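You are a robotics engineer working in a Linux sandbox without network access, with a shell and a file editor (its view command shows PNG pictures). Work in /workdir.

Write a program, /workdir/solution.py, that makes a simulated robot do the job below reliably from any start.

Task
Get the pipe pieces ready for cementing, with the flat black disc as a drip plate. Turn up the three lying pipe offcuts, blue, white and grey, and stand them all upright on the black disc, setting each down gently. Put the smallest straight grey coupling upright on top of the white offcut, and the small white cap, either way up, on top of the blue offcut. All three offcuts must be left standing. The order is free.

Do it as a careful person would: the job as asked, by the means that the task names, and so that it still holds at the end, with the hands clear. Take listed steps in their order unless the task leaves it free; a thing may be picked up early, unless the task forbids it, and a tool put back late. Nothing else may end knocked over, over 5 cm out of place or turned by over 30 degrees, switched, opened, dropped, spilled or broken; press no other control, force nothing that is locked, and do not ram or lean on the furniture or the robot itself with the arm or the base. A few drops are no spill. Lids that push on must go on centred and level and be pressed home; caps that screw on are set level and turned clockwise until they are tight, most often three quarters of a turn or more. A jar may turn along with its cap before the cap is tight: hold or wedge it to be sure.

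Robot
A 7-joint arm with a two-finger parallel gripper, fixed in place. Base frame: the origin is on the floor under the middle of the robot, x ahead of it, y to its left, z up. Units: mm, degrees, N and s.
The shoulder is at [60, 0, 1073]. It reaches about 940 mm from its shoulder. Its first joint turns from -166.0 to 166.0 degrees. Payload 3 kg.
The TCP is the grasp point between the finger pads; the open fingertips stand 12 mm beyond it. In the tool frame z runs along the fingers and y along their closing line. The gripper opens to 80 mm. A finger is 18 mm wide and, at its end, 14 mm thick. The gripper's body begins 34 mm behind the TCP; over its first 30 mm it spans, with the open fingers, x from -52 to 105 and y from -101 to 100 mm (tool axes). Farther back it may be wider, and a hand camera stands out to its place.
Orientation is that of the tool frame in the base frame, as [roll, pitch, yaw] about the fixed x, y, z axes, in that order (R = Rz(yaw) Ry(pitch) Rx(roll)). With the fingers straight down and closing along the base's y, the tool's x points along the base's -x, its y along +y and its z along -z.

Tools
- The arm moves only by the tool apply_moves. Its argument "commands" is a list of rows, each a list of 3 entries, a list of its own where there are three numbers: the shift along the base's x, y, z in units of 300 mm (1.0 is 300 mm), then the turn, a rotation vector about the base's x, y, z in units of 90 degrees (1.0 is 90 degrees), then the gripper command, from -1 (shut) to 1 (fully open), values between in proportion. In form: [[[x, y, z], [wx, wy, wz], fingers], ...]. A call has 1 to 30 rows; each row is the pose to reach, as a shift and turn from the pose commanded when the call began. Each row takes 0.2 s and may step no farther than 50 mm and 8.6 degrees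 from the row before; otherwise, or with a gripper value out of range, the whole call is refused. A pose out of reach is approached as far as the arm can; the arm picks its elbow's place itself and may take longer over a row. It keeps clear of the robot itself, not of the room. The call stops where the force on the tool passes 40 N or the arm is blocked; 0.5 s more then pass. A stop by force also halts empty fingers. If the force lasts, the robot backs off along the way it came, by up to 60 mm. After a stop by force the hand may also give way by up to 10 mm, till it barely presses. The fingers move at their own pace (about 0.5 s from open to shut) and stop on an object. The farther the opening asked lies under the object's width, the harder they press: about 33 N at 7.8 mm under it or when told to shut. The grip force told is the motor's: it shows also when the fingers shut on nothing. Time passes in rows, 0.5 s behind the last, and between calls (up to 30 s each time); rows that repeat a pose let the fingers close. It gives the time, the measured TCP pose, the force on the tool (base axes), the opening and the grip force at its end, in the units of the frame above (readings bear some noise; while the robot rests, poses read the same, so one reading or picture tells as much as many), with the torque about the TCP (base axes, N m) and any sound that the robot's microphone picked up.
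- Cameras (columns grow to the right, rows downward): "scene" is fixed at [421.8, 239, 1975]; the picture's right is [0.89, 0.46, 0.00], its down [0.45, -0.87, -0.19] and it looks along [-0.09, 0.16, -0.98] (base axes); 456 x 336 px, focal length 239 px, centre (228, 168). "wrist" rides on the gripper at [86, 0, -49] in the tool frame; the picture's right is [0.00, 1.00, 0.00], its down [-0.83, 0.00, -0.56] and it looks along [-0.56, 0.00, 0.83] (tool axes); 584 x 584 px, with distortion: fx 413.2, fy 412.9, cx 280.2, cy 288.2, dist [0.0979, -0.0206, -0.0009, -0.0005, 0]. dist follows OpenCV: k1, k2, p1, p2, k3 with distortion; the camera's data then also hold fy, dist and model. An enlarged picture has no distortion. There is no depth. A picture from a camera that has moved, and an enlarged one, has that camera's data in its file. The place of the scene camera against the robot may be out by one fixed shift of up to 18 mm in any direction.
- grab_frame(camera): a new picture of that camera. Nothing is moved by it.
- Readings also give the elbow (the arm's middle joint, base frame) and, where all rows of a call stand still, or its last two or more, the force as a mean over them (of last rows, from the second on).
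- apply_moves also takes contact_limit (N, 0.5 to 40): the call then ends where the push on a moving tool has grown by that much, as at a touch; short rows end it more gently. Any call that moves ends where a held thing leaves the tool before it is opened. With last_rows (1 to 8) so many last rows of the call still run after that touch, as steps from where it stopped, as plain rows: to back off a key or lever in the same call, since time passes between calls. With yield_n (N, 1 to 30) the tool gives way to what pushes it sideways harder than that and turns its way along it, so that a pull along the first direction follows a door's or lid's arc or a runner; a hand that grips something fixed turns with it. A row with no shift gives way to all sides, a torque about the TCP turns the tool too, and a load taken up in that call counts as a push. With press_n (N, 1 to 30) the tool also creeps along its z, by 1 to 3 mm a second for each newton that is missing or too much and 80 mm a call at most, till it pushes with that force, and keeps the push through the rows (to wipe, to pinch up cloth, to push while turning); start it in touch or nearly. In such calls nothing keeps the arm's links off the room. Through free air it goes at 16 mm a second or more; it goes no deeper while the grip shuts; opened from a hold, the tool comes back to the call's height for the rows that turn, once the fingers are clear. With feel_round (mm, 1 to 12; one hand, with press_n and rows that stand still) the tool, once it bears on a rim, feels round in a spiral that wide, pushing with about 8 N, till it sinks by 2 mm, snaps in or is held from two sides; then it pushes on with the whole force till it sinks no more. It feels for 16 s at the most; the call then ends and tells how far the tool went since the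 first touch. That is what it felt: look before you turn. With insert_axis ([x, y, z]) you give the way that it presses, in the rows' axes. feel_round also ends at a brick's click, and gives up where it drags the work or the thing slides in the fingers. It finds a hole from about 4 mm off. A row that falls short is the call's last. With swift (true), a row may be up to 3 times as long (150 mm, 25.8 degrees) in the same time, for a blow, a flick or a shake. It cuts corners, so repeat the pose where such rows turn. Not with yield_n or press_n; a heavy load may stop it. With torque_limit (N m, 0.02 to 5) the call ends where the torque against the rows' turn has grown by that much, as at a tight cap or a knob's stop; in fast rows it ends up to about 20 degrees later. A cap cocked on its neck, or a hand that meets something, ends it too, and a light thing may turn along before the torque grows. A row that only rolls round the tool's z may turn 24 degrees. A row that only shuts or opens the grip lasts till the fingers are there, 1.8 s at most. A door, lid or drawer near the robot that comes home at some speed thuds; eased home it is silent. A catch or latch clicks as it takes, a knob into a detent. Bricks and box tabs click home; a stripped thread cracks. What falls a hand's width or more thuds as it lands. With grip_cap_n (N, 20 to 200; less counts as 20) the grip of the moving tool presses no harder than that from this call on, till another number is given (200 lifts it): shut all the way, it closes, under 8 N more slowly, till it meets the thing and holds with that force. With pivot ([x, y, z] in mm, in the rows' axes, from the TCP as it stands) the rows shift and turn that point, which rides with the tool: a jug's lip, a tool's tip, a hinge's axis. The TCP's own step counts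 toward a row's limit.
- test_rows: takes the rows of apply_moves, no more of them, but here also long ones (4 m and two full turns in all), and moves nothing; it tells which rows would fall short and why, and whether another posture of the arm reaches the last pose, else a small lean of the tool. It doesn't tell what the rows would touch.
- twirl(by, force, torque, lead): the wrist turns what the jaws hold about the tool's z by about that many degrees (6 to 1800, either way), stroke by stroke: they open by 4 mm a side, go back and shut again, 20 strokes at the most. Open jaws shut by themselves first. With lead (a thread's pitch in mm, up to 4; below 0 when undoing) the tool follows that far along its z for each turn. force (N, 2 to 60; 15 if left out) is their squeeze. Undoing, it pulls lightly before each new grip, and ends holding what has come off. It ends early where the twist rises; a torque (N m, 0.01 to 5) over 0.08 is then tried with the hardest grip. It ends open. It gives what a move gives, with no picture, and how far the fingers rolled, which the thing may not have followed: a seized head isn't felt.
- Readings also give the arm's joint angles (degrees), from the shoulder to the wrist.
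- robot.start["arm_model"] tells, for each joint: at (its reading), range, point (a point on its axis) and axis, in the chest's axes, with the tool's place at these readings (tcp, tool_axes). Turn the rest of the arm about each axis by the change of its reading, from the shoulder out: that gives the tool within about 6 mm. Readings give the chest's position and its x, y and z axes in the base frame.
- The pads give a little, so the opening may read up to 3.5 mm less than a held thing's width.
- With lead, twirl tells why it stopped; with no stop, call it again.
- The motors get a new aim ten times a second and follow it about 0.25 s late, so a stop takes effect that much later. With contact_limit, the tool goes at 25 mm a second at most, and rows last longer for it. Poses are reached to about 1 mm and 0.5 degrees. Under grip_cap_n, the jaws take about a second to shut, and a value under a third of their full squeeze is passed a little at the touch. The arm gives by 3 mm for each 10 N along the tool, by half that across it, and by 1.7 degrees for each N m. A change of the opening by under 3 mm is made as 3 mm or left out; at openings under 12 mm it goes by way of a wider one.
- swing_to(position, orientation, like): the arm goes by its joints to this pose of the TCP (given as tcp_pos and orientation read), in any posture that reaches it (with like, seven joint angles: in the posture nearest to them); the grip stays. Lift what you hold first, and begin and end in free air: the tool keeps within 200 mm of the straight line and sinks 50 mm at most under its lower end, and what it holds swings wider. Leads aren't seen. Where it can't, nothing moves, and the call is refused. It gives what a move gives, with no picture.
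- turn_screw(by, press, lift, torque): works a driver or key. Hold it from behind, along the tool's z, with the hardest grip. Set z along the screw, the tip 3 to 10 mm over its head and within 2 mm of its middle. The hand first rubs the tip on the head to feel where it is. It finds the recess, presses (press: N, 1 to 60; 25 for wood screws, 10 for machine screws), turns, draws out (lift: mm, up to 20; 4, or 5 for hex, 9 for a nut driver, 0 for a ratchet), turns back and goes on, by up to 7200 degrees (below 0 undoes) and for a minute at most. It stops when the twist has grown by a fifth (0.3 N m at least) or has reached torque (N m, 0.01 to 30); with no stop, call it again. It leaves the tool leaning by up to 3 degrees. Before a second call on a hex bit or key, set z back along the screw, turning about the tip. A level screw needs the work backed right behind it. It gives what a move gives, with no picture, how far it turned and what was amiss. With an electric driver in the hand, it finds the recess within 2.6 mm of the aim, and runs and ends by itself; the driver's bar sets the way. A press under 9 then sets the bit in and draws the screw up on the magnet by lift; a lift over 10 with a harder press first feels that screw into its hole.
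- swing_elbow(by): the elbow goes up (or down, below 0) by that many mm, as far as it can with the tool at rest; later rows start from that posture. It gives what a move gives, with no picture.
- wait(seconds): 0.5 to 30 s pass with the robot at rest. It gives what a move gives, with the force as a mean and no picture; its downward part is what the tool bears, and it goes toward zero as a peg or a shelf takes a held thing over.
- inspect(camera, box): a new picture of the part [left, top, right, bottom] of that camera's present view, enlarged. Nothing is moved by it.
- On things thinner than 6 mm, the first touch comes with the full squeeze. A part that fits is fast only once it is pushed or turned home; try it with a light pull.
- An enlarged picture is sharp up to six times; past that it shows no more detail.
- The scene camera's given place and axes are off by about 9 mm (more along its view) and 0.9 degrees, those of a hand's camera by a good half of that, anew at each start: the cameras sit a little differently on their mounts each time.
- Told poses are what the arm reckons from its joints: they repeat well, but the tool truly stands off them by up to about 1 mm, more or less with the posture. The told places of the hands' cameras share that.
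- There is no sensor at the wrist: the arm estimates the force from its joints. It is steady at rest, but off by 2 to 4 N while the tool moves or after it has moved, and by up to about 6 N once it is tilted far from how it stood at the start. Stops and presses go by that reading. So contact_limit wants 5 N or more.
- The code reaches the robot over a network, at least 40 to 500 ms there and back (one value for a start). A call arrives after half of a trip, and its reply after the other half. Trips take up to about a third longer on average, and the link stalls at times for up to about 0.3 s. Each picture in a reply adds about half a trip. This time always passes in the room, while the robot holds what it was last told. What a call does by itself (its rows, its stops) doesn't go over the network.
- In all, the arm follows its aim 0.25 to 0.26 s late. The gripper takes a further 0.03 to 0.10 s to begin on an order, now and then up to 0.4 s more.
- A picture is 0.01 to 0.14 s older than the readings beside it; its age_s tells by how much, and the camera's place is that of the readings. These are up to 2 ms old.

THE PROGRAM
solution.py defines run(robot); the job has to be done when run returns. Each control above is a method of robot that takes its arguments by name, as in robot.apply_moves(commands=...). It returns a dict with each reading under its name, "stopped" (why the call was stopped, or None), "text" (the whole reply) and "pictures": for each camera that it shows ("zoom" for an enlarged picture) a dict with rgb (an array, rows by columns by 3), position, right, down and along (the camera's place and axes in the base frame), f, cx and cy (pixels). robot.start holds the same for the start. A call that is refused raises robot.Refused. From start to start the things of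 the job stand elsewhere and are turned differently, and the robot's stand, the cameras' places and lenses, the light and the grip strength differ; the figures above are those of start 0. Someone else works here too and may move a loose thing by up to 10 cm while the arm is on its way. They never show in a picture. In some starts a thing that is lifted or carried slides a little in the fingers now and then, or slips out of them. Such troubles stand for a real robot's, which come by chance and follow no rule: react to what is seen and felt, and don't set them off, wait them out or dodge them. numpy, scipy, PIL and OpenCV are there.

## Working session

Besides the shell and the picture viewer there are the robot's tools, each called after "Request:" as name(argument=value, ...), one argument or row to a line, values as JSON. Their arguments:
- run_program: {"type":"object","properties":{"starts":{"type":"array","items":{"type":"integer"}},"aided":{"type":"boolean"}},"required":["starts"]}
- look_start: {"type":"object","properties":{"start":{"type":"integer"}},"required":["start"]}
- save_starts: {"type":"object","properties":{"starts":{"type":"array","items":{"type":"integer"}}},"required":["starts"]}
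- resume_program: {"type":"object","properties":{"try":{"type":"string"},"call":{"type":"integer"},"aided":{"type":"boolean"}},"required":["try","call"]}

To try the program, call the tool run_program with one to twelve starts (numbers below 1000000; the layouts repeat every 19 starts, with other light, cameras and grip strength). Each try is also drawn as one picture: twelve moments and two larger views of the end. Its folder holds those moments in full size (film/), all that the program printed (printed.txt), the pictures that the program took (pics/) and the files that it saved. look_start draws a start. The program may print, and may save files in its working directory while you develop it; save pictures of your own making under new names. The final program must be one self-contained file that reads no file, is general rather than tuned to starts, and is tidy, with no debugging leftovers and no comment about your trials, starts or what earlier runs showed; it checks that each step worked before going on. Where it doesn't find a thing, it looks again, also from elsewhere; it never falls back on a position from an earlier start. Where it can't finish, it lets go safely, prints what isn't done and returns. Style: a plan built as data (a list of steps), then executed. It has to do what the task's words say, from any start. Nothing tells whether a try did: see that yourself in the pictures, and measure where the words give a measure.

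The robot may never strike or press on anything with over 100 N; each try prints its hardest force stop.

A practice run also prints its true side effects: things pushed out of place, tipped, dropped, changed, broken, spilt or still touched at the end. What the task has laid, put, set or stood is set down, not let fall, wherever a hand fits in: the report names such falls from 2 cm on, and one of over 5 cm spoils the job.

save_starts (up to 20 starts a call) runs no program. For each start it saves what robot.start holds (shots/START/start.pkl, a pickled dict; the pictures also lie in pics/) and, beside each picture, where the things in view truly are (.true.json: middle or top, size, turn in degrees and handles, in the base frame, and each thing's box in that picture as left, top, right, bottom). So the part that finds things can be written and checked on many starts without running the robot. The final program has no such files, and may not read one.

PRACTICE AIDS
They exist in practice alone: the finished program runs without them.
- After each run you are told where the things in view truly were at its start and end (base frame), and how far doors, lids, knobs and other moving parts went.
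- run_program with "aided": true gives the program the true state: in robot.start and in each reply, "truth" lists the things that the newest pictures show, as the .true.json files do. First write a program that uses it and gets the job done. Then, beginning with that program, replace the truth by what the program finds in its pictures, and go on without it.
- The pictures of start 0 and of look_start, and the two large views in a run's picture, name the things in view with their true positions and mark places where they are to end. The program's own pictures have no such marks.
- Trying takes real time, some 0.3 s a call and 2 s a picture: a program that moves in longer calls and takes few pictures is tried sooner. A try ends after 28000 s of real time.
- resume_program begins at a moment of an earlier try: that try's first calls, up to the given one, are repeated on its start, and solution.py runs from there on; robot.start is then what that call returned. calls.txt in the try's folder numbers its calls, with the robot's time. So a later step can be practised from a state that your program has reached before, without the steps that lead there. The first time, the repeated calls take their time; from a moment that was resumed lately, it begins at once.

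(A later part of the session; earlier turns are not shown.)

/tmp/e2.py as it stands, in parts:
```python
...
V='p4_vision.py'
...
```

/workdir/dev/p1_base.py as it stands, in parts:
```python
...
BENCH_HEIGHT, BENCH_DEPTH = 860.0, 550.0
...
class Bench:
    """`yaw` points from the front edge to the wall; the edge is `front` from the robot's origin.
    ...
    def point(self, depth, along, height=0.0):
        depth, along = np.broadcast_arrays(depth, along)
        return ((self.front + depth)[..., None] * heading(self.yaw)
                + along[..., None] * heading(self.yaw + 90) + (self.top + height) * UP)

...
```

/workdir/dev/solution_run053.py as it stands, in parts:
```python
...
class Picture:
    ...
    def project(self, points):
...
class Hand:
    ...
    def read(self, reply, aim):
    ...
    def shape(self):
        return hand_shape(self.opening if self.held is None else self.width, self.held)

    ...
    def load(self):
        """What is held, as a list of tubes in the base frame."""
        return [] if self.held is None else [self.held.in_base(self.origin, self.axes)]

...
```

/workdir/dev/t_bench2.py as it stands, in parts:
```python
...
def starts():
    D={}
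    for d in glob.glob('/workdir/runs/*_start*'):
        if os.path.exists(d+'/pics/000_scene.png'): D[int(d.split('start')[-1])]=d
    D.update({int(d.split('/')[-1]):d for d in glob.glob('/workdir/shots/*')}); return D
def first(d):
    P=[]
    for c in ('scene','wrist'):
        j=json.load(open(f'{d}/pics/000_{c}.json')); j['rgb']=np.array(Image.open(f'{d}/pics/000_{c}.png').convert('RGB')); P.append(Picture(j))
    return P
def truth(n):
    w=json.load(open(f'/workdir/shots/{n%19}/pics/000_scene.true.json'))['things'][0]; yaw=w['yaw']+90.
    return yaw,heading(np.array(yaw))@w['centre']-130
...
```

```bash
cd /workdir; ls dev | head -80; wc -l dev/p*.py solution.py; md5sum solution.py; cat dev/p3_picture.py
```

```text
aided.py
crops.py
ed.py
fake.py
fdraw.py
force.py
force2.py
force3.py
fsum.py
lib.py
m1.py
mk.sh
mk_loads.py
old
old2
old3
old4
old5
p1_base.py
p2_plan.py
p3_picture.py
p4_vision.py
p5_hand.py
p6_scout.py
p7_job.py
probe_near.py
reach.sh
rep.py
res.py
res2.py
res3.py
see.py
sheet.py
sheet2.py
solution_good_10of10.py
solution_run045.py
solution_run046.py
solution_run053.py
spy.py
t_back.py
t_bench.py
t_bench2.py
t_cal.py
t_capload.py
t_capreg.py
t_col.py
t_corner.py
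t_cover.py
t_dim.py
t_drift.py
t_drops.py
t_elbow.py
t_false.py
t_ik.py
t_j5.py
t_j5b.py
t_label.py
t_load.py
t_load2.py
t_loads.py
t_marks.py
t_moved.py
t_moves.py
t_ov.py
t_reach.py
t_search.py
t_shift.py
t_slide.py
t_slide_set.py
t_strip.py
t_survey.py
t_track.py
t_tray.py
t_views.py
tops.py
   353 dev/p1_base.py
   363 dev/p2_plan.py
    98 dev/p3_picture.py
   326 dev/p4_vision.py
   123 dev/p5_hand.py
   223 dev/p6_scout.py
   410 dev/p7_job.py
    19 dev/probe_near.py
  1896 solution.py
  3811 total
a03cd24cbac7976c295e87f4605ddff5  solution.py
# --------------------------------------------------------------------------- pictures

def sample(image, pixels):
    """Interpolated image values at an array of pixel places."""
    count = pixels[..., 0].size
    maps = np.resize(pixels.astype(np.float32), (count // 1024 + 1, 1024, 2))
    values = cv2.remap(image, maps, None, cv2.INTER_LINEAR, borderMode=cv2.BORDER_REPLICATE)
    return values.reshape(-1, *image.shape[2:])[:count].reshape(pixels.shape[:-1] + image.shape[2:])


def smooth(image, sigma):
    return cv2.GaussianBlur(image, (0, 0), sigma)


class Picture:
    """A picture with its camera; `hand` is the tool's (origin, axes, opening) if it rides on it."""

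    def __init__(self, data, hand=None):
        self.data, self.hand = data, hand
        self.told_origin = np.array(data["position"]) if hand is None else hand[0] + hand[1] @ CAMERA_PLACE
        told = np.c_[data["right"], data["down"], data["along"]]
        self.told_axes = Rotation.from_matrix(told).as_matrix()
        self.size = np.array(data["rgb"].shape[1::-1])
        self.correct(np.zeros(6))

    def correct(self, mount):
        """Apply the camera's mounting error: a shift and a turn in its own axes."""
        self.origin = self.told_origin + self.told_axes @ mount[:3]
        self.axes = self.told_axes @ Rotation.from_rotvec(mount[3:], degrees=True).as_matrix()

    def project(self, points):
        local = (points - self.origin) @ self.axes
        depth = np.maximum(local[..., 2], 1.0)
        a, b = np.clip(local[..., 0] / depth, -1.6, 1.6), np.clip(local[..., 1] / depth, -1.6, 1.6)
        k1, k2, p1, p2 = self.data.get("dist", np.zeros(5))[:4]
        r2 = a * a + b * b
        grow = 1 + (k1 + k2 * r2) * r2 + 2 * (p1 * b + p2 * a)
        return np.stack([self.data["cx"] - 0.5 + self.data["f"] * (a * grow + p2 * r2),
                         self.data["cy"] - 0.5 + self.data.get("fy", self.data["f"]) * (b * grow + p1 * r2)], -1)

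    def cover(self, mask, points):
        points = points[(points - self.origin) @ self.axes[:, 2] > 5]
        if len(points) > 2:
            cv2.fillConvexPoly(mask, cv2.convexHull(self.project(points).round().astype(np.int32)), 0)

    @cached_property
    def open_view(self):
        """1 where the room shows, 0 at the border and behind the fingers."""
        mask = np.zeros(self.size[::-1], np.float32)
        mask[3:-3, 3:-3] = 1
        if self.hand is not None:
            origin, axes, opening = self.hand
            finger = FINGER[:, :3] * 1.1 + (0, opening / 2 + 1, 0)
            for side in (1, -1):
                self.cover(mask, origin + finger * (1, side, 1) @ axes.T)
        return mask

    def view_past(self, tubes):
        """The open view without what these tubes hide."""
        mask = self.open_view.copy()
        for tube in tubes:
            self.cover(mask, tube.skin(1.0))
        return mask

    def shows(self, pixels):
        return sample(self.open_view, pixels) > 0.99

    @cached_property
    def tones(self):
        """Log brightness and warmth (red over blue), whose steps do not depend on the exposure."""
        r, g, b = np.log(self.data["rgb"].astype(np.float32) + 12).transpose(2, 0, 1)
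        return np.dstack([(r + g + b) / 3, 3 * smooth(r - b, 1.0)])


@lru_cache(maxsize=8)
def slope_image(picture, blur):
    """Change of brightness and warmth per pixel, rightward and downward."""
    down, right = np.gradient(smooth(picture.tones, blur), axis=(0, 1))
    return np.dstack([right, down]) * (2.5 * blur)


def find_bench(pictures, near=None):
    """The bench by its two long edges: the floor before it is warmer, the wall behind it lighter."""
    if near is None:
        yaws, fronts, reach, top = np.arange(-120, 120, 1.5), np.arange(200, 620, 8.0), 18, BENCH_HEIGHT
    else:
        yaws, fronts, reach, top = near.yaw + np.arange(-3, 3.1, 0.2), near.front + np.arange(-40, 41, 2.0), 4, near.top
    edges = ((0.0, 1, -0.54), (BENCH_DEPTH, 0, 0.7))      # depth, tone and its step toward the wall
    votes = np.zeros((len(yaws), len(fronts)))
    for (i, yaw), picture, (depth, tone, step) in itertools.product(enumerate(yaws), pictures, edges):
        line = Bench(yaw, depth, top).point(fronts[:, None], np.arange(-700, 700, 12.0))
        before, behind = (picture.project(line + way * heading(yaw)) for way in (-reach, reach))
        change = (sample(picture.tones, behind) - sample(picture.tones, before))[..., tone] / step
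        votes[i] += (np.clip(change, 0, 1) ** 2 * picture.shows(before) * picture.shows(behind)).sum(1)
    i, j = np.unravel_index(votes.argmax(), votes.shape)
    return Bench(yaws[i], fronts[j], top)
```

```bash
cd /workdir; cat dev/p6_scout.py; cat dev/t_bench2.py; cat /tmp/ev.py
```

```text
# --------------------------------------------------------------------------- finding things

CLOSE, WIDE = 250.0, 420.0                               # distances to look from
FREE_AIR = (120.0, 250.0)                                # from the bench's front edge and top
SURVEY_STOPS = ((260, -420), (70, -280), (260, -140), (50, 0), (260, 140), (30, 280), (260, 420))    # depth, along
CALIBRATION_VIEWS = ((260, 0, -60), (150, 34, -60), (150, 0, 50), (150, 34, 150))    # distance, slant, azimuth


class Scout:
    """Takes the hand through the room, and keeps up with what its camera shows there."""

    def __init__(self, robot):
        self.hand = Hand(robot)
        first = [Picture(data) for data in robot.start["pictures"].values()]
        self.room = Room(replace(find_bench(first), doubt=60.0))
        self.planner = Planner(Arm(robot.start), self.room)

    def go_to(self, goals):
        """Go to the first of these poses that there is a way to."""
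        hand = self.hand
        for path in filter(hand.can_follow, self.planner.routes(hand.pose, hand.joints, goals, hand.shape)):
            hand.follow(path)
            return path[-1]
        raise Unreachable("found no clear way")

    @property
    def planned_joints(self):
        return self.planner.arm.solve(self.hand.pose[None])[1][0]

    @property
    def flipped(self):
        """Whether the wrist or the shoulder has strayed out of the posture that moves are planned in."""
        return np.abs(self.hand.joints - self.planned_joints).max() > 90

    def free_air(self, like):
        """Poses high over the front of the bench, turned about as this one is; the easiest first."""
        bench = self.room.bench
        aside, tilt = np.array(list(itertools.product((0, -150, 150), (0, -20, 20, -40, 40)))).T
        poses = posed(bench.point(FREE_AIR[0], bench.along(like[:3]) + aside, FREE_AIR[1]), like[3], like[4] + tilt)
        return poses[ranked(self.planner.strain(poses) + np.abs(aside) / 150 + np.abs(tilt) / 40)]

    def travel(self, goals):
        """Go to one of the poses, by way of free air if need be; there a flipped, empty arm is swung back."""
        hand = self.hand
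        if hand.held is None and self.flipped:
            with suppress(Unreachable):
                self.go_to(self.free_air(hand.pose))
                if self.flipped:
                    hand.change_posture(self.planned_joints)
        with suppress(Unreachable):
            return self.go_to(goals)
        if len(goals):
            self.go_to(self.free_air((hand.pose + goals[0]) / 2))
        return self.go_to(goals)

    def look_at(self, target, distance, slant=0.0, azimuth=None):
        """A picture of the target, past whatever is held, and from farther off if the hand has no room."""
        hand = self.hand
        shape, sides = (hand_shape(FULL_OPENING), (0.0,)) if hand.held is None else (hand.shape, (-0.38, 0.38))
        azimuth = hand.pose[3] if azimuth is None else azimuth
        goals = self.planner.viewpoints(target, distance, slant, azimuth, shape, sides)
        if not len(goals):
            goals = self.planner.viewpoints(target, distance + 90, slant, azimuth, shape, sides)
        self.travel(goals)
        if hand.held is None:
            hand.set_fingers(FULL_OPENING)
        return hand.picture()

    def look_closely(self, tube, azimuth=None):
        if tube.upright and tube.kind != DISC:
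            return self.look_at(tube.top, CLOSE, 22.0, azimuth)
        return self.look_at(tube.centre, CLOSE + tube.kind.radius, 0.0, azimuth)

    def another_azimuth(self, target):
        choices = self.planner.azimuths(target)[4:-4]
        return self.planner.random.choice(choices[np.abs(choices - self.hand.pose[3]) > 60])

    def survey(self):
        """Map the bench, the tray and the things, and measure how the hand camera is mounted."""
        room, self.hand.mount = self.room, np.zeros(6)
        pictures = [self.look_at(room.bench.point(*stop), WIDE) for stop in SURVEY_STOPS]
        room.warmth = np.median([np.median(picture.tones[..., 1][picture.open_view > 0]) for picture in pictures])
        self.map_furniture(pictures, 25.0)
        room.tubes = assign(candidates(pictures, (CAP, WHITE), room))
        self.find(CAP)
        self.calibrate(room.tubes[CAP])
        for picture in pictures:
            picture.correct(self.hand.mount)
        self.map_furniture(pictures, 0.0)
        room.tubes = assign(candidates(pictures, KINDS, room, [room.tubes[CAP]])) | {CAP: room.tubes[CAP]}
        if COUPLING in room.tubes and room.tubes[COUPLING].upright:
            room.tubes[COUPLING] = replace(room.tubes[COUPLING], way=1)
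        room.elbows = find_elbows(pictures, room)
        room.tubes = {kind: tube for kind, tube in room.tubes.items() if not any(map(tube.overlaps, room.elbows))}
        places = room.bench.along(np.array([room.tray.centre] + [tube.centre for tube in room.tubes.values()]))
        room.span = places.min(), places.max()

    def map_furniture(self, pictures, doubt):
        room = self.room
        room.bench = replace(find_bench(pictures, room.bench), doubt=doubt + 10)
        tray = find_tray(pictures, room)
        if tray is None:
            raise Trouble("the tray was not found")
        room.tray = replace(tray, doubt=doubt / 2)
        room.bench = replace(room.bench, low_from=room.bench.along(tray.centre) - TRAY_OUTSIDE[1] - doubt)

    def calibrate(self, tube):
        """Find the camera's mounting error from how one thing seems to shift between views."""
        ahead, height, sightings = bearing(tube.centre - self.planner.arm.shoulder), tube.centre[2], []
        for distance, slant, turn in CALIBRATION_VIEWS:
            picture = self.look_at(tube.centre, distance, slant, ahead + turn)
            fit = fit_tube(picture, tube, [(18 * way, STILL) for way in np.eye(3)], picture.open_view)
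            sightings.append((picture, (fit.tube.centre - picture.origin) @ picture.axes))
            mount, centre, misfit = solve_mount(sightings, height)
            if not fit.good or misfit > 4:
                raise Trouble("the views for the camera's calibration disagree")
            self.hand.mount, tube = mount, replace(tube, centre=centre)
        self.room.note(replace(tube, centre=np.r_[centre[:2], height]))

    def certain_tubes(self):
        room = self.room
        tubes = [tube for kind, tube in room.tubes.items() if kind not in room.doubtful | {DISC}]
        return tubes + room.elbows + self.hand.load

    def view_of(self, picture, tube):
        """The part of the picture in which nothing known stands before this thing."""
        def distance(other):
            return np.linalg.norm(other.centre - picture.origin)

        view = picture.view_past([other for other in self.certain_tubes() if other.kind != tube.kind
                                  and (tube.kind == DISC or distance(other) < distance(tube))])
        for wall in self.room.tray.walls_between(picture.origin, tube.centre):
            picture.cover(view, wall)
        return view

    def sight(self, picture, tube, reach, strict=False):
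        """Whether the thing is within `reach` of this place, where it is then noted; None if out of view."""
        view = self.view_of(picture, tube)
        fit = refit(picture, self.room.rested(tube), reach, view)
        if not fit.shows(0.35):
            return None
        if ((fit.clear if strict else fit.good) and has_its_colour(picture, fit.tube, view, self.room.warmth)
                and not any(fit.tube.overlaps(arm) for arm in self.room.elbows)):
            self.room.note(fit.tube)
            return True
        return False

    def views_for(self, kind):
        """Pictures of where the thing was last, of its surroundings, and then of the whole bench."""
        room, last = self.room, self.room.tubes.get(kind)
        looks = []
        if last is not None:
            looks += [lambda: self.look_closely(last),
                      lambda: self.look_closely(last, self.another_azimuth(last.centre)),
                      lambda: self.look_at(last.centre, WIDE, 0.0, self.another_azimuth(last.centre))]
        alongs = room.bench.along(room.tray.centre) + np.arange(-850.0, 151, 200)
        places = room.bench.point(np.array([[20.0], [210.0], [400.0]]), alongs).reshape(-1, 3)
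        near = self.hand.origin if last is None else last.centre
        looks += [partial(self.look_at, place, 0.8 * WIDE, 0.0, room.bench.yaw)
                  for place in sorted(places, key=partial(apart, near))]
        for look in looks:
            try:
                yield look()
            except Unreachable:
                continue

    def find(self, kind):
        """Get a close look at the thing, searching ever wider if it is not where it was."""
        room, last, rejected = self.room, self.room.tubes.get(kind), []
        room.doubtful |= {kind} if kind == DISC else {kind, *room.borne_by(kind)}
        for picture in self.views_for(kind):
            for other in TOP_DOWN:
                if other in room.doubtful and other in room.tubes:
                    self.sight(picture, room.tubes[other], 20 if other == kind else 6, strict=True)
            if kind not in room.doubtful:
                return
            fits = candidates([picture], room.doubtful, room, self.certain_tubes())
            tube = assign([fit for fit in fits if fit.tube.kind != kind
                           or not any(fit.tube.overlaps(other) for other in rejected)]).get(kind)
            if tube is not None:
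                if last is not None and last.upright and tube.upright and abs(last.centre[2] - tube.centre[2]) < 8:
                    tube = replace(tube, way=last.way)      # shifted, not fallen
                room.tubes[kind] = tube
                for _ in range(2):
                    if self.sight(self.look_closely(tube, self.another_azimuth(tube.centre)), tube, 20, strict=True):
                        return
                rejected.append(tube)
        raise Missing(f"the {kind.name} was not found")

    def approach(self, kind, goals):
        """Go to one of the poses beside the thing, and make sure that it is still there."""
        hand, room = self.hand, self.room
        opening, before = hand.opening, room.tubes[kind]
        goal = self.travel(goals)
        if hand.held is None and self.flipped:
            self.travel(goal[None])
        if self.sight(hand.picture(), before, 8) is False:
            self.find(kind)
            after = room.tubes[kind]
            if np.linalg.norm(after.centre - before.centre) > 5 or abs(after.axis @ before.axis) < 0.99:
                raise Trouble(f"the {kind.name} has moved")
            hand.set_fingers(opening)
            self.travel(goal[None])
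        return goal

    def read_way_up(self, kind):
        """Tell a fallen coupling's ends apart by its print, looking at one side after another."""
        hand, room, tube = self.hand, self.room, self.room.tubes[kind]
        poses = self.planner.viewpoints(tube.centre, 150.0, 48.0, hand.pose[3], hand_shape(FULL_OPENING))
        eyes = poses[:, :3] + tool_axes(poses) @ CAMERA_PLACE
        new_sides = unit(eyes - tube.centre) @ tube.normals(8).T > 0.48
        with suppress(Unreachable):
            while new_sides.any() and room.tubes[kind].unread:
                gain = new_sides.sum(1)
                pose = self.travel(poses[ranked(np.where(gain > 0, np.linspace(0, 8, len(gain)) - gain, np.inf))])
                new_sides[:, new_sides[(poses == pose).all(1).argmax()]] = False
                hand.set_fingers(FULL_OPENING)
                picture = hand.picture()
                if self.sight(picture, room.tubes[kind], 4):
                    tube = room.tubes[kind]
                    room.tubes[kind] = replace(tube, way=print_side(picture, tube, self.view_of(picture, tube)))


"""vote maps (picture, edge) for every start that I have pictures of -> /tmp/votes{part}.pkl"""
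import os; os.environ['OMP_NUM_THREADS']=os.environ['OPENBLAS_NUM_THREADS']='1'
exec(open('/workdir/dev/lib.py').read()); cv2.setNumThreads(1)
import json; from PIL import Image
def starts():
    D={}
    for d in glob.glob('/workdir/runs/*_start*'):
        if os.path.exists(d+'/pics/000_scene.png'): D[int(d.split('start')[-1])]=d
    D.update({int(d.split('/')[-1]):d for d in glob.glob('/workdir/shots/*')}); return D
def first(d):
    P=[]
    for c in ('scene','wrist'):
        j=json.load(open(f'{d}/pics/000_{c}.json')); j['rgb']=np.array(Image.open(f'{d}/pics/000_{c}.png').convert('RGB')); P.append(Picture(j))
    return P
def truth(n):
    w=json.load(open(f'/workdir/shots/{n%19}/pics/000_scene.true.json'))['things'][0]; yaw=w['yaw']+90.
    return yaw,heading(np.array(yaw))@w['centre']-130
if __name__=='__main__':
    part=int(sys.argv[1]); f=f'/tmp/votes{part}.pkl'; OUT=pickle.load(open(f,'rb')) if os.path.exists(f) else {}
    yaws,fronts=np.arange(-120,120,1.5),np.arange(200,620,8.0)
    for n,d in starts().items():
        if n%2!=part or n in OUT: continue
        V=np.zeros((2,2,len(yaws),len(fronts)),np.float32)
        for (a,p),(b,(depth,tone,step)),(i,yaw) in itertools.product(enumerate(first(d)),enumerate(((0.0,1,-0.54),(BENCH_DEPTH,0,0.7))),enumerate(yaws)):
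            line=Bench(yaw,depth).point(fronts[:,None],np.arange(-700,700,12.0))
            before,behind=(p.project(line+way*heading(yaw)) for way in (-18,18))
            ch=(sample(p.tones,behind)-sample(p.tones,before))[...,tone]/step
            V[a,b,i]=(np.clip(ch,0,1)**2*p.shows(before)*p.shows(behind)).sum(1)
        OUT[n]=V
    pickle.dump(OUT,open(f,'wb'))
__name__='x'; exec(open('/workdir/dev/t_bench2.py').read())
O={**pickle.load(open('/tmp/votes0.pkl','rb')),**pickle.load(open('/tmp/votes1.pkl','rb'))}; print(len(O))
yaws,fronts=np.arange(-120,120,1.5),np.arange(200,620,8.0)
R={'sum':lambda V:V.sum((0,1)),'sqrt each':lambda V:np.sqrt(V).sum((0,1))**2,'edge product':lambda V:np.sqrt((V.sum(0)+2).prod(0)),'all product':lambda V:(V+4).prod((0,1))**.5,'front':lambda V:V[:,0].sum(0)}
for name,r in R.items():
    M=[];E=[]
    for n,V in O.items():
        y,f=truth(n); near=(np.abs(yaws-y)<8)[:,None]&(np.abs(fronts-f)<55); far=~((np.abs(yaws-y)<12)[:,None]&(np.abs(fronts-f)<75)); s=r(V)
        i,j=np.unravel_index(s.argmax(),s.shape); M.append((round(float(s[near].max()/s[far].max()),2),n)); E.append((abs(yaws[i]-y),abs(fronts[j]-f)))
    M.sort(); print(name,M[:7],'median',M[len(M)//2][0],'err',np.sort(E,0)[-3:].T.round(1).tolist())
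A=np.array([[V[a,b][(np.abs(yaws-truth(n)[0])<3)][:,np.abs(fronts-truth(n)[1])<25].max() for a in (0,1) for b in (0,1)] for n,V in O.items()]); print(np.percentile(A,[0,2,10,50],axis=0).round(0))
print(sorted({(round(truth(n)[0]),round(truth(n)[1],-1)) for n in range(19)}))
```

```bash
cd /workdir; ls runs | tail -8; python - <<'E'
__name__='x'; exec(open('/workdir/dev/t_bench2.py').read())
O={**pickle.load(open('/tmp/votes0.pkl','rb')),**pickle.load(open('/tmp/votes1.pkl','rb'))}
yaws,fronts=np.arange(-120,120,1.5),np.arange(200,620,8.0)
D=starts()
rows=[]
for n in (535,527,411,109,525,2015):
    P=first(D[n]); V=O[n]; y,f=truth(n); s=V.sum((0,1))
    far=~((np.abs(yaws-y)<12)[:,None]&(np.abs(fronts-f)<75))
    i,j=np.unravel_index(np.where(far,s,-1).argmax(),s.shape)
    near=(np.abs(yaws-y)<8)[:,None]&(np.abs(fronts-f)<55)
    a,b=np.unravel_index(np.where(near,s,-1).argmax(),s.shape)
    print(n,'true',round(y),round(f),'near',yaws[a],fronts[b],V[:,:,a,b].round().tolist(),'rival',yaws[i],fronts[j],V[:,:,i,j].round().tolist())
    ims=[]
    for p in P:
        im=p.data['rgb'].copy()
        for (yy,ff,col) in ((y,f,(0,255,0)),(yaws[i],fronts[j],(255,0,0))):
            for depth in (0,BENCH_DEPTH):
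                px=p.project(Bench(yy,depth).point(ff,np.arange(-700,700,12.0)))
                for q in px: cv2.circle(im,tuple(int(v) for v in q),1,col,-1)
        ims.append(cv2.resize(im,(int(im.shape[1]*380/im.shape[0]),380)))
    rows.append(np.hstack(ims))
w=min(r.shape[1] for r in rows); rows=[r[:,:w] for r in rows]
Image.fromarray(np.hstack([np.vstack(rows[:3]),np.vstack(rows[3:])])).save('/tmp/bench_worst.png')
E
```

```text
050_start525
051_start525
052_start525
053_start532
053_start533
053_start534
053_start535
053_start536
535 true 45 380 near 46.5 376.0 [[21.0, 28.0], [25.0, 26.0]] rival 45.0 616.0 [[3.0, 108.0], [0.0, 1.0]]
527 true 45 330 near 46.5 328.0 [[61.0, 47.0], [13.0, 8.0]] rival 46.5 616.0 [[8.0, 117.0], [0.0, 2.0]]
411 true 0 380 near -4.5 400.0 [[30.0, 12.0], [0.0, 27.0]] rival -1.5 216.0 [[4.0, 37.0], [0.0, 21.0]]
109 true 45 330 near 45.0 352.0 [[58.0, 33.0], [0.0, 12.0]] rival 40.5 408.0 [[10.0, 59.0], [3.0, 19.0]]
525 true 0 380 near -3.0 376.0 [[28.0, 13.0], [0.0, 10.0]] rival 9.0 272.0 [[7.0, 6.0], [0.0, 28.0]]
2015 true 45 430 near 43.5 432.0 [[72.0, 0.0], [46.0, 0.0]] rival 45.0 288.0 [[2.0, 34.0], [40.0, 2.0]]
```

```bash
cd /workdir; cat dev/p1_base.py
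```

```text
"""Stand three pipe offcuts on the black disc, then put a coupling and a cap on two of them.

Units are mm and degrees in the robot's base frame. A hand pose is (x, y, z, azimuth, tilt, roll).
At tilt 0 the fingers point down; a positive tilt swings them toward the azimuth, which brings the
hand camera underneath. The roll is the slope of the fingers' closing line, and mostly 0.
"""
import itertools
from collections import Counter
from contextlib import contextmanager, suppress
from dataclasses import dataclass, replace
from functools import cached_property, lru_cache, partial

import cv2
import numpy as np
from scipy.ndimage import maximum_filter
from scipy.optimize import least_squares
from scipy.signal import fftconvolve
from scipy.spatial.transform import Rotation


# --------------------------------------------------------------------------- the things and the plan

@dataclass(frozen=True)
class Kind:
    """A sort of tube by its outer and inner radius; print may mark its upper end."""
    name: str
    radius: float
    bore: float
    length: float
    colour: str
    marked: bool = False
    chamfer: float = 0.0                                 # round the closed end, if it has one

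    @property
    def short(self):
        return self.length < 3 * self.radius


GREY = Kind("grey offcut", 16.0, 13.5, 80.0, "grey")
WHITE = Kind("white offcut", 16.0, 13.5, 100.0, "white")
BLUE = Kind("blue offcut", 16.0, 13.5, 130.0, "blue")
CAP = Kind("white cap", 17.0, 13.5, 16.0, "white", chamfer=2.0)
COUPLING = Kind("smallest coupling", 14.0, 10.0, 39.0, "grey", marked=True)
MIDDLE_COUPLING = Kind("middle coupling", 16.5, 12.5, 46.0, "grey")
LARGE_COUPLING = Kind("large coupling", 20.0, 16.0, 56.0, "grey")
DISC = Kind("black disc", 80.0, 75.5, 7.0, "white")      # known by its bright rim
KINDS = (DISC, BLUE, WHITE, GREY, CAP, LARGE_COUPLING, MIDDLE_COUPLING, COUPLING)
ELBOW_ARMS = (Kind("large elbow", 20.0, 16.0, 68.0, "grey"), Kind("middle elbow", 16.5, 12.5, 56.0, "grey"),
              Kind("small elbow", 14.0, 10.0, 48.0, "grey"))
PRINT_HEIGHT = 10.0                                      # of the coupling's size mark, over its middle
TOP_DOWN = (CAP, COUPLING, BLUE, WHITE, GREY, DISC)      # the job's things, the uppermost first


@dataclass(frozen=True)
class Step:
    """Stand `thing` upright on `base`; `spot` is (away from the robot, leftward) from its middle."""
    thing: Kind
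    base: Kind
    spot: tuple = (0.0, 0.0)


# Far before near and short before tall, so that the hand never reaches across what stands.
PLAN = [
    Step(GREY, DISC, (30.0, 0.0)),
    Step(WHITE, DISC, (-24.0, 40.0)),
    Step(BLUE, DISC, (-24.0, -40.0)),
    Step(COUPLING, WHITE),
    Step(CAP, BLUE),
]

BENCH_HEIGHT, BENCH_DEPTH = 860.0, 550.0
SHELF_FRONT, LOW_SHELF, HIGH_SHELF = 420.0, 305.0, 333.0    # from the bench's front edge and top
TRAY_INSIDE, TRAY_OUTSIDE = np.array([146.0, 196.0]), np.array([158.0, 208.0])
TRAY_FLOOR, TRAY_RIM = 4.0, 110.0
CAMERA_PLACE = np.array([86.0, 0.0, -49.0])              # in the tool frame
CAMERA_LOOK = np.array([-0.563, 0.0, 0.826])
FULL_OPENING = 80.0
FLAT = 0.95                                              # a lying tube's middle over its radius
UP, STILL = np.array([0.0, 0.0, 1.0]), np.zeros(3)


class Trouble(Exception):
    """A part of a step did not work; the step can be tried anew."""
    weight = 1


class Missing(Trouble):
    """A thing does not show anywhere on the bench."""
    weight = 4


class Knock(Trouble):
    """Something was met or has fallen, so things near the hand may have been disturbed."""


class Cornered(Trouble):
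    """No grip fits a thing, and it could not be got into the open."""


class Unreachable(Trouble):
    """No clear way was found, and nothing has been moved."""


# --------------------------------------------------------------------------- geometry

def unit(v):
    return v / np.maximum(np.linalg.norm(v, axis=-1, keepdims=True), 1e-9)


def heading(angle):
    a = np.radians(angle)
    return np.stack([np.cos(a), np.sin(a), np.zeros_like(a)], -1)


def bearing(v):
    return np.degrees(np.arctan2(v[..., 1], v[..., 0]))


def nearest_turn(angle, to, period=360.0):
    return angle + period * np.round((to - angle) / period)


def apart(a, b):
    """Level distance between two points."""
    return float(np.hypot(a[0] - b[0], a[1] - b[1]))


def posed(place, azimuth, tilt, roll=0.0):
    return np.stack(np.broadcast_arrays(*np.transpose(place), azimuth, tilt, roll), -1)


def tool_axes(poses):
    """Rotation matrices of hand poses."""
    ahead, tilt, roll = heading(poses[..., 3]), np.radians(poses[..., 4:5]), np.radians(poses[..., 5:6])
    up = np.cos(roll) * UP - np.sin(roll) * np.cross(UP, ahead)
    x = -np.cos(tilt) * ahead - np.sin(tilt) * up
    z = np.sin(tilt) * ahead - np.cos(tilt) * up
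    return np.stack([x, np.cross(z, x), z], -1)


def shifted(pose, by):
    return pose + np.concatenate([by, np.zeros_like(by)], -1)


def outside_corner(a, b):
    """Signed distance from a corner, given the signed distances from its two faces."""
    return np.hypot(np.maximum(a, 0), np.maximum(b, 0)) + np.minimum(np.maximum(a, b), 0)


@dataclass(frozen=True)
class Tube:
    """A thing's middle and axis, in the base frame or, while it is held, in the tool frame.

    `way` is 1 if the axis points to the end that belongs on top, -1 if it points away from it, and
    0 if that is not known or makes no odds.
    """
    kind: Kind
    centre: np.ndarray
    axis: np.ndarray
    way: int = 0

    @property
    def upright(self):
        return abs(self.axis[2]) > 0.9

    @property
    def unread(self):
        """Whether it has a right way up that is not known."""
        return self.kind.marked and self.way == 0

    @property
    def top(self):
        return self.centre + self.axis * self.kind.length / 2

    @property
    def foot(self):
        return self.centre - self.axis * self.kind.length / 2

    def in_tool(self, origin, axes):
        return replace(self, centre=(self.centre - origin) @ axes, axis=self.axis @ axes)

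    def in_base(self, origin, axes):
        return replace(self, centre=origin + axes @ self.centre, axis=axes @ self.axis)

    def normals(self, step):
        """Directions across the axis, `step` degrees apart."""
        side = unit(np.cross(self.axis, np.eye(3)[np.abs(self.axis).argmin()]))
        return heading(np.arange(0.0, 360, step))[:, :2] @ [side, np.cross(side, self.axis)]

    def skin(self, margin=0.0):
        """Points all over the outer wall."""
        spine = np.linspace(self.foot, self.top, int(self.kind.length / 15) + 2)
        return (spine[:, None] + (self.kind.radius + margin) * self.normals(30)).reshape(-1, 3)

    def overlaps(self, other):
        return DISC not in (self.kind, other.kind) and self.distance(other.skin(-6.0)).min() < 0

    def distance(self, points):
        offset = points - self.centre
        along = offset @ self.axis
        across = np.sqrt(np.maximum((offset ** 2).sum(-1) - along ** 2, 0))
        return outside_corner(across - self.kind.radius, np.abs(along) - self.kind.length / 2)


def standing(kind, foot):
    return Tube(kind, foot + UP * kind.length / 2, UP)


@dataclass(frozen=True)
class Bench:
    """`yaw` points from the front edge to the wall; the edge is `front` from the robot's origin.

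    The shelf over the bench is the low one from `low_from` leftward, behind the tray.
    """
    yaw: float
    front: float
    top: float = BENCH_HEIGHT
    doubt: float = 0.0
    low_from: float = -np.inf

    def point(self, depth, along, height=0.0):
        depth, along = np.broadcast_arrays(depth, along)
        return ((self.front + depth)[..., None] * heading(self.yaw)
                + along[..., None] * heading(self.yaw + 90) + (self.top + height) * UP)

    def depth(self, points):
        return points @ heading(self.yaw) - self.front

    def along(self, points):
        return points @ heading(self.yaw + 90)

    def distance(self, points):
        """Distance from the wall and the shelf over the bench."""
        depth, height = self.depth(points) + self.doubt, points[..., 2] - self.top
        underside = np.clip(LOW_SHELF + (self.low_from - self.along(points)) / 3, LOW_SHELF, HIGH_SHELF)
        return np.minimum(BENCH_DEPTH - depth, outside_corner(SHELF_FRONT - depth, underside - height))


@dataclass(frozen=True)
class Tray:
    """`centre` lies on the bench top; `yaw` runs along the short sides."""
    centre: np.ndarray
    yaw: float
    doubt: float = 0.0

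    def beyond(self, points, half):
        offset = points - self.centre
        return outside_corner(np.abs(offset @ heading(self.yaw)) - half[0],
                              np.abs(offset @ heading(self.yaw + 90)) - half[1])

    def holds(self, points):
        return self.beyond(points, TRAY_INSIDE) < 0

    def walls_between(self, a, b):
        """Points on each wall that has these two places on different sides."""
        for side in range(4):
            out, along = heading(self.yaw + 90 * side), heading(self.yaw + 90 * side + 90)
            inner, outer, half = TRAY_INSIDE[side % 2], TRAY_OUTSIDE[side % 2], TRAY_OUTSIDE[1 - side % 2]
            if ((a - self.centre) @ out > inner) != ((b - self.centre) @ out > inner):
                grid = itertools.product((inner, outer), np.linspace(-half, half, 15), np.linspace(0, TRAY_RIM, 4))
                yield self.centre + np.array(list(grid)) @ [out, along, UP]

    def distance(self, points):
        height, inside = points[..., 2] - self.centre[2], self.beyond(points, TRAY_INSIDE)
        walls = outside_corner(np.maximum(-inside, self.beyond(points, TRAY_OUTSIDE)), height - TRAY_RIM)
        return np.minimum(walls, outside_corner(inside, height - TRAY_FLOOR)) - self.doubt


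class Room:
    """What has been seen so far."""

    def __init__(self, bench):
        self.bench = bench
        self.tray = None
        self.tubes = {}
        self.doubtful = set()           # things that may not be where `tubes` has them
        self.elbows = []                # as two tubes each
        self.span = (0.0, 0.0)          # the stretch along the bench on which things were seen
        self.warmth = 0.0               # the bench top's colour in this light

    def ground(self, points):
        """Height of the surface that a thing at these places would rest on."""
        z = np.full(points.shape[:-1], self.bench.top)
        if self.tray is not None:
            z = z + TRAY_FLOOR * self.tray.holds(points)
        if DISC in self.tubes:
            off = np.linalg.norm((points - self.tubes[DISC].centre)[..., :2], axis=-1)
            z = z + DISC.length * (off < DISC.radius)
        return z

    def rested(self, tube):
        """The thing as it rests at its place; a lying one may be propped on the disc's rim."""
        if tube.upright:
            return tube
        level, along = heading(bearing(tube.axis)), np.linspace(-1, 1, 21) * (tube.kind.length / 2 - 4)
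        slopes = np.array(sorted(np.arange(-20, 21) / 100, key=abs))
        heights = (self.ground(tube.centre + np.outer(along, level)) - np.outer(slopes, along)).max(1)
        return replace(tube, centre=np.r_[tube.centre[:2], heights.min() + FLAT * tube.kind.radius],
                       axis=unit(level + slopes[heights.argmin()] * UP))

    def on_bench(self, point):
        """Whether a place is over the bench, which ends just to the left of the tray."""
        return (0 < self.bench.depth(point) < BENCH_DEPTH - 8
                and self.bench.along(point - self.tray.centre) < TRAY_OUTSIDE[1] + 25)

    def distances(self, points):
        """The points' distances from the bench top, then from each other solid thing."""
        solids = [solid for solid in (self.bench, self.tray, *self.tubes.values(), *self.elbows) if solid is not None]
        return np.array([points[..., 2] - self.bench.top] + [solid.distance(points) for solid in solids])

    def crowding(self, centre):
        """The share of the space round this place that is taken up or walled off; more under the shelf."""
        around = centre + np.arange(25, 130, 15)[:, None, None] * (heading(np.arange(0.0, 360, 6)) + 0.3 * UP)
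        barred = (self.tray.holds(around) != self.tray.holds(centre)) | (self.distances(around).min(0) < 5)
        return barred.mean() + max(self.bench.depth(centre) - SHELF_FRONT + 150, 0) / 1000

    def stands_on(self, kind, base):
        if kind not in self.tubes or base not in self.tubes:
            return False
        upper, lower = self.tubes[kind], self.tubes[base]
        leeway = base.bore - kind.radius if base == DISC else 6.0
        return (upper.upright and lower.upright and abs(upper.foot[2] - lower.top[2]) < 4
                and apart(upper.foot, lower.top) < leeway)

    def borne_by(self, base):
        return [kind for kind in TOP_DOWN if self.stands_on(kind, base)]

    def landed(self, tube):
        """Where a thing that has left the fingers most likely is."""
        ground = np.r_[tube.centre[:2], self.ground(tube.centre)]
        tops = [other.top for kind, other in self.tubes.items()
                if kind != DISC and other.upright and apart(other.top, tube.foot) < 10]
        for foot in tops + [ground]:
            if tube.upright and abs(tube.foot[2] - foot[2]) < 30:
                return replace(standing(tube.kind, foot), way=tube.way)
        return self.rested(Tube(tube.kind, ground, heading(bearing(tube.axis))))

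    @contextmanager
    def without(self, *kinds):
        """The room as it will be once these things are lifted."""
        kept = self.tubes
        self.tubes = {kind: tube for kind, tube in kept.items() if kind not in kinds}
        try:
            yield
        finally:
            self.tubes = kept

    def note(self, tube):
        """Take a sighting as certain; it also bears out the offcut that the thing stands on."""
        self.tubes[tube.kind] = tube
        self.doubtful -= {tube.kind} | {base for base in self.tubes if base != DISC and self.stands_on(tube.kind, base)}
```

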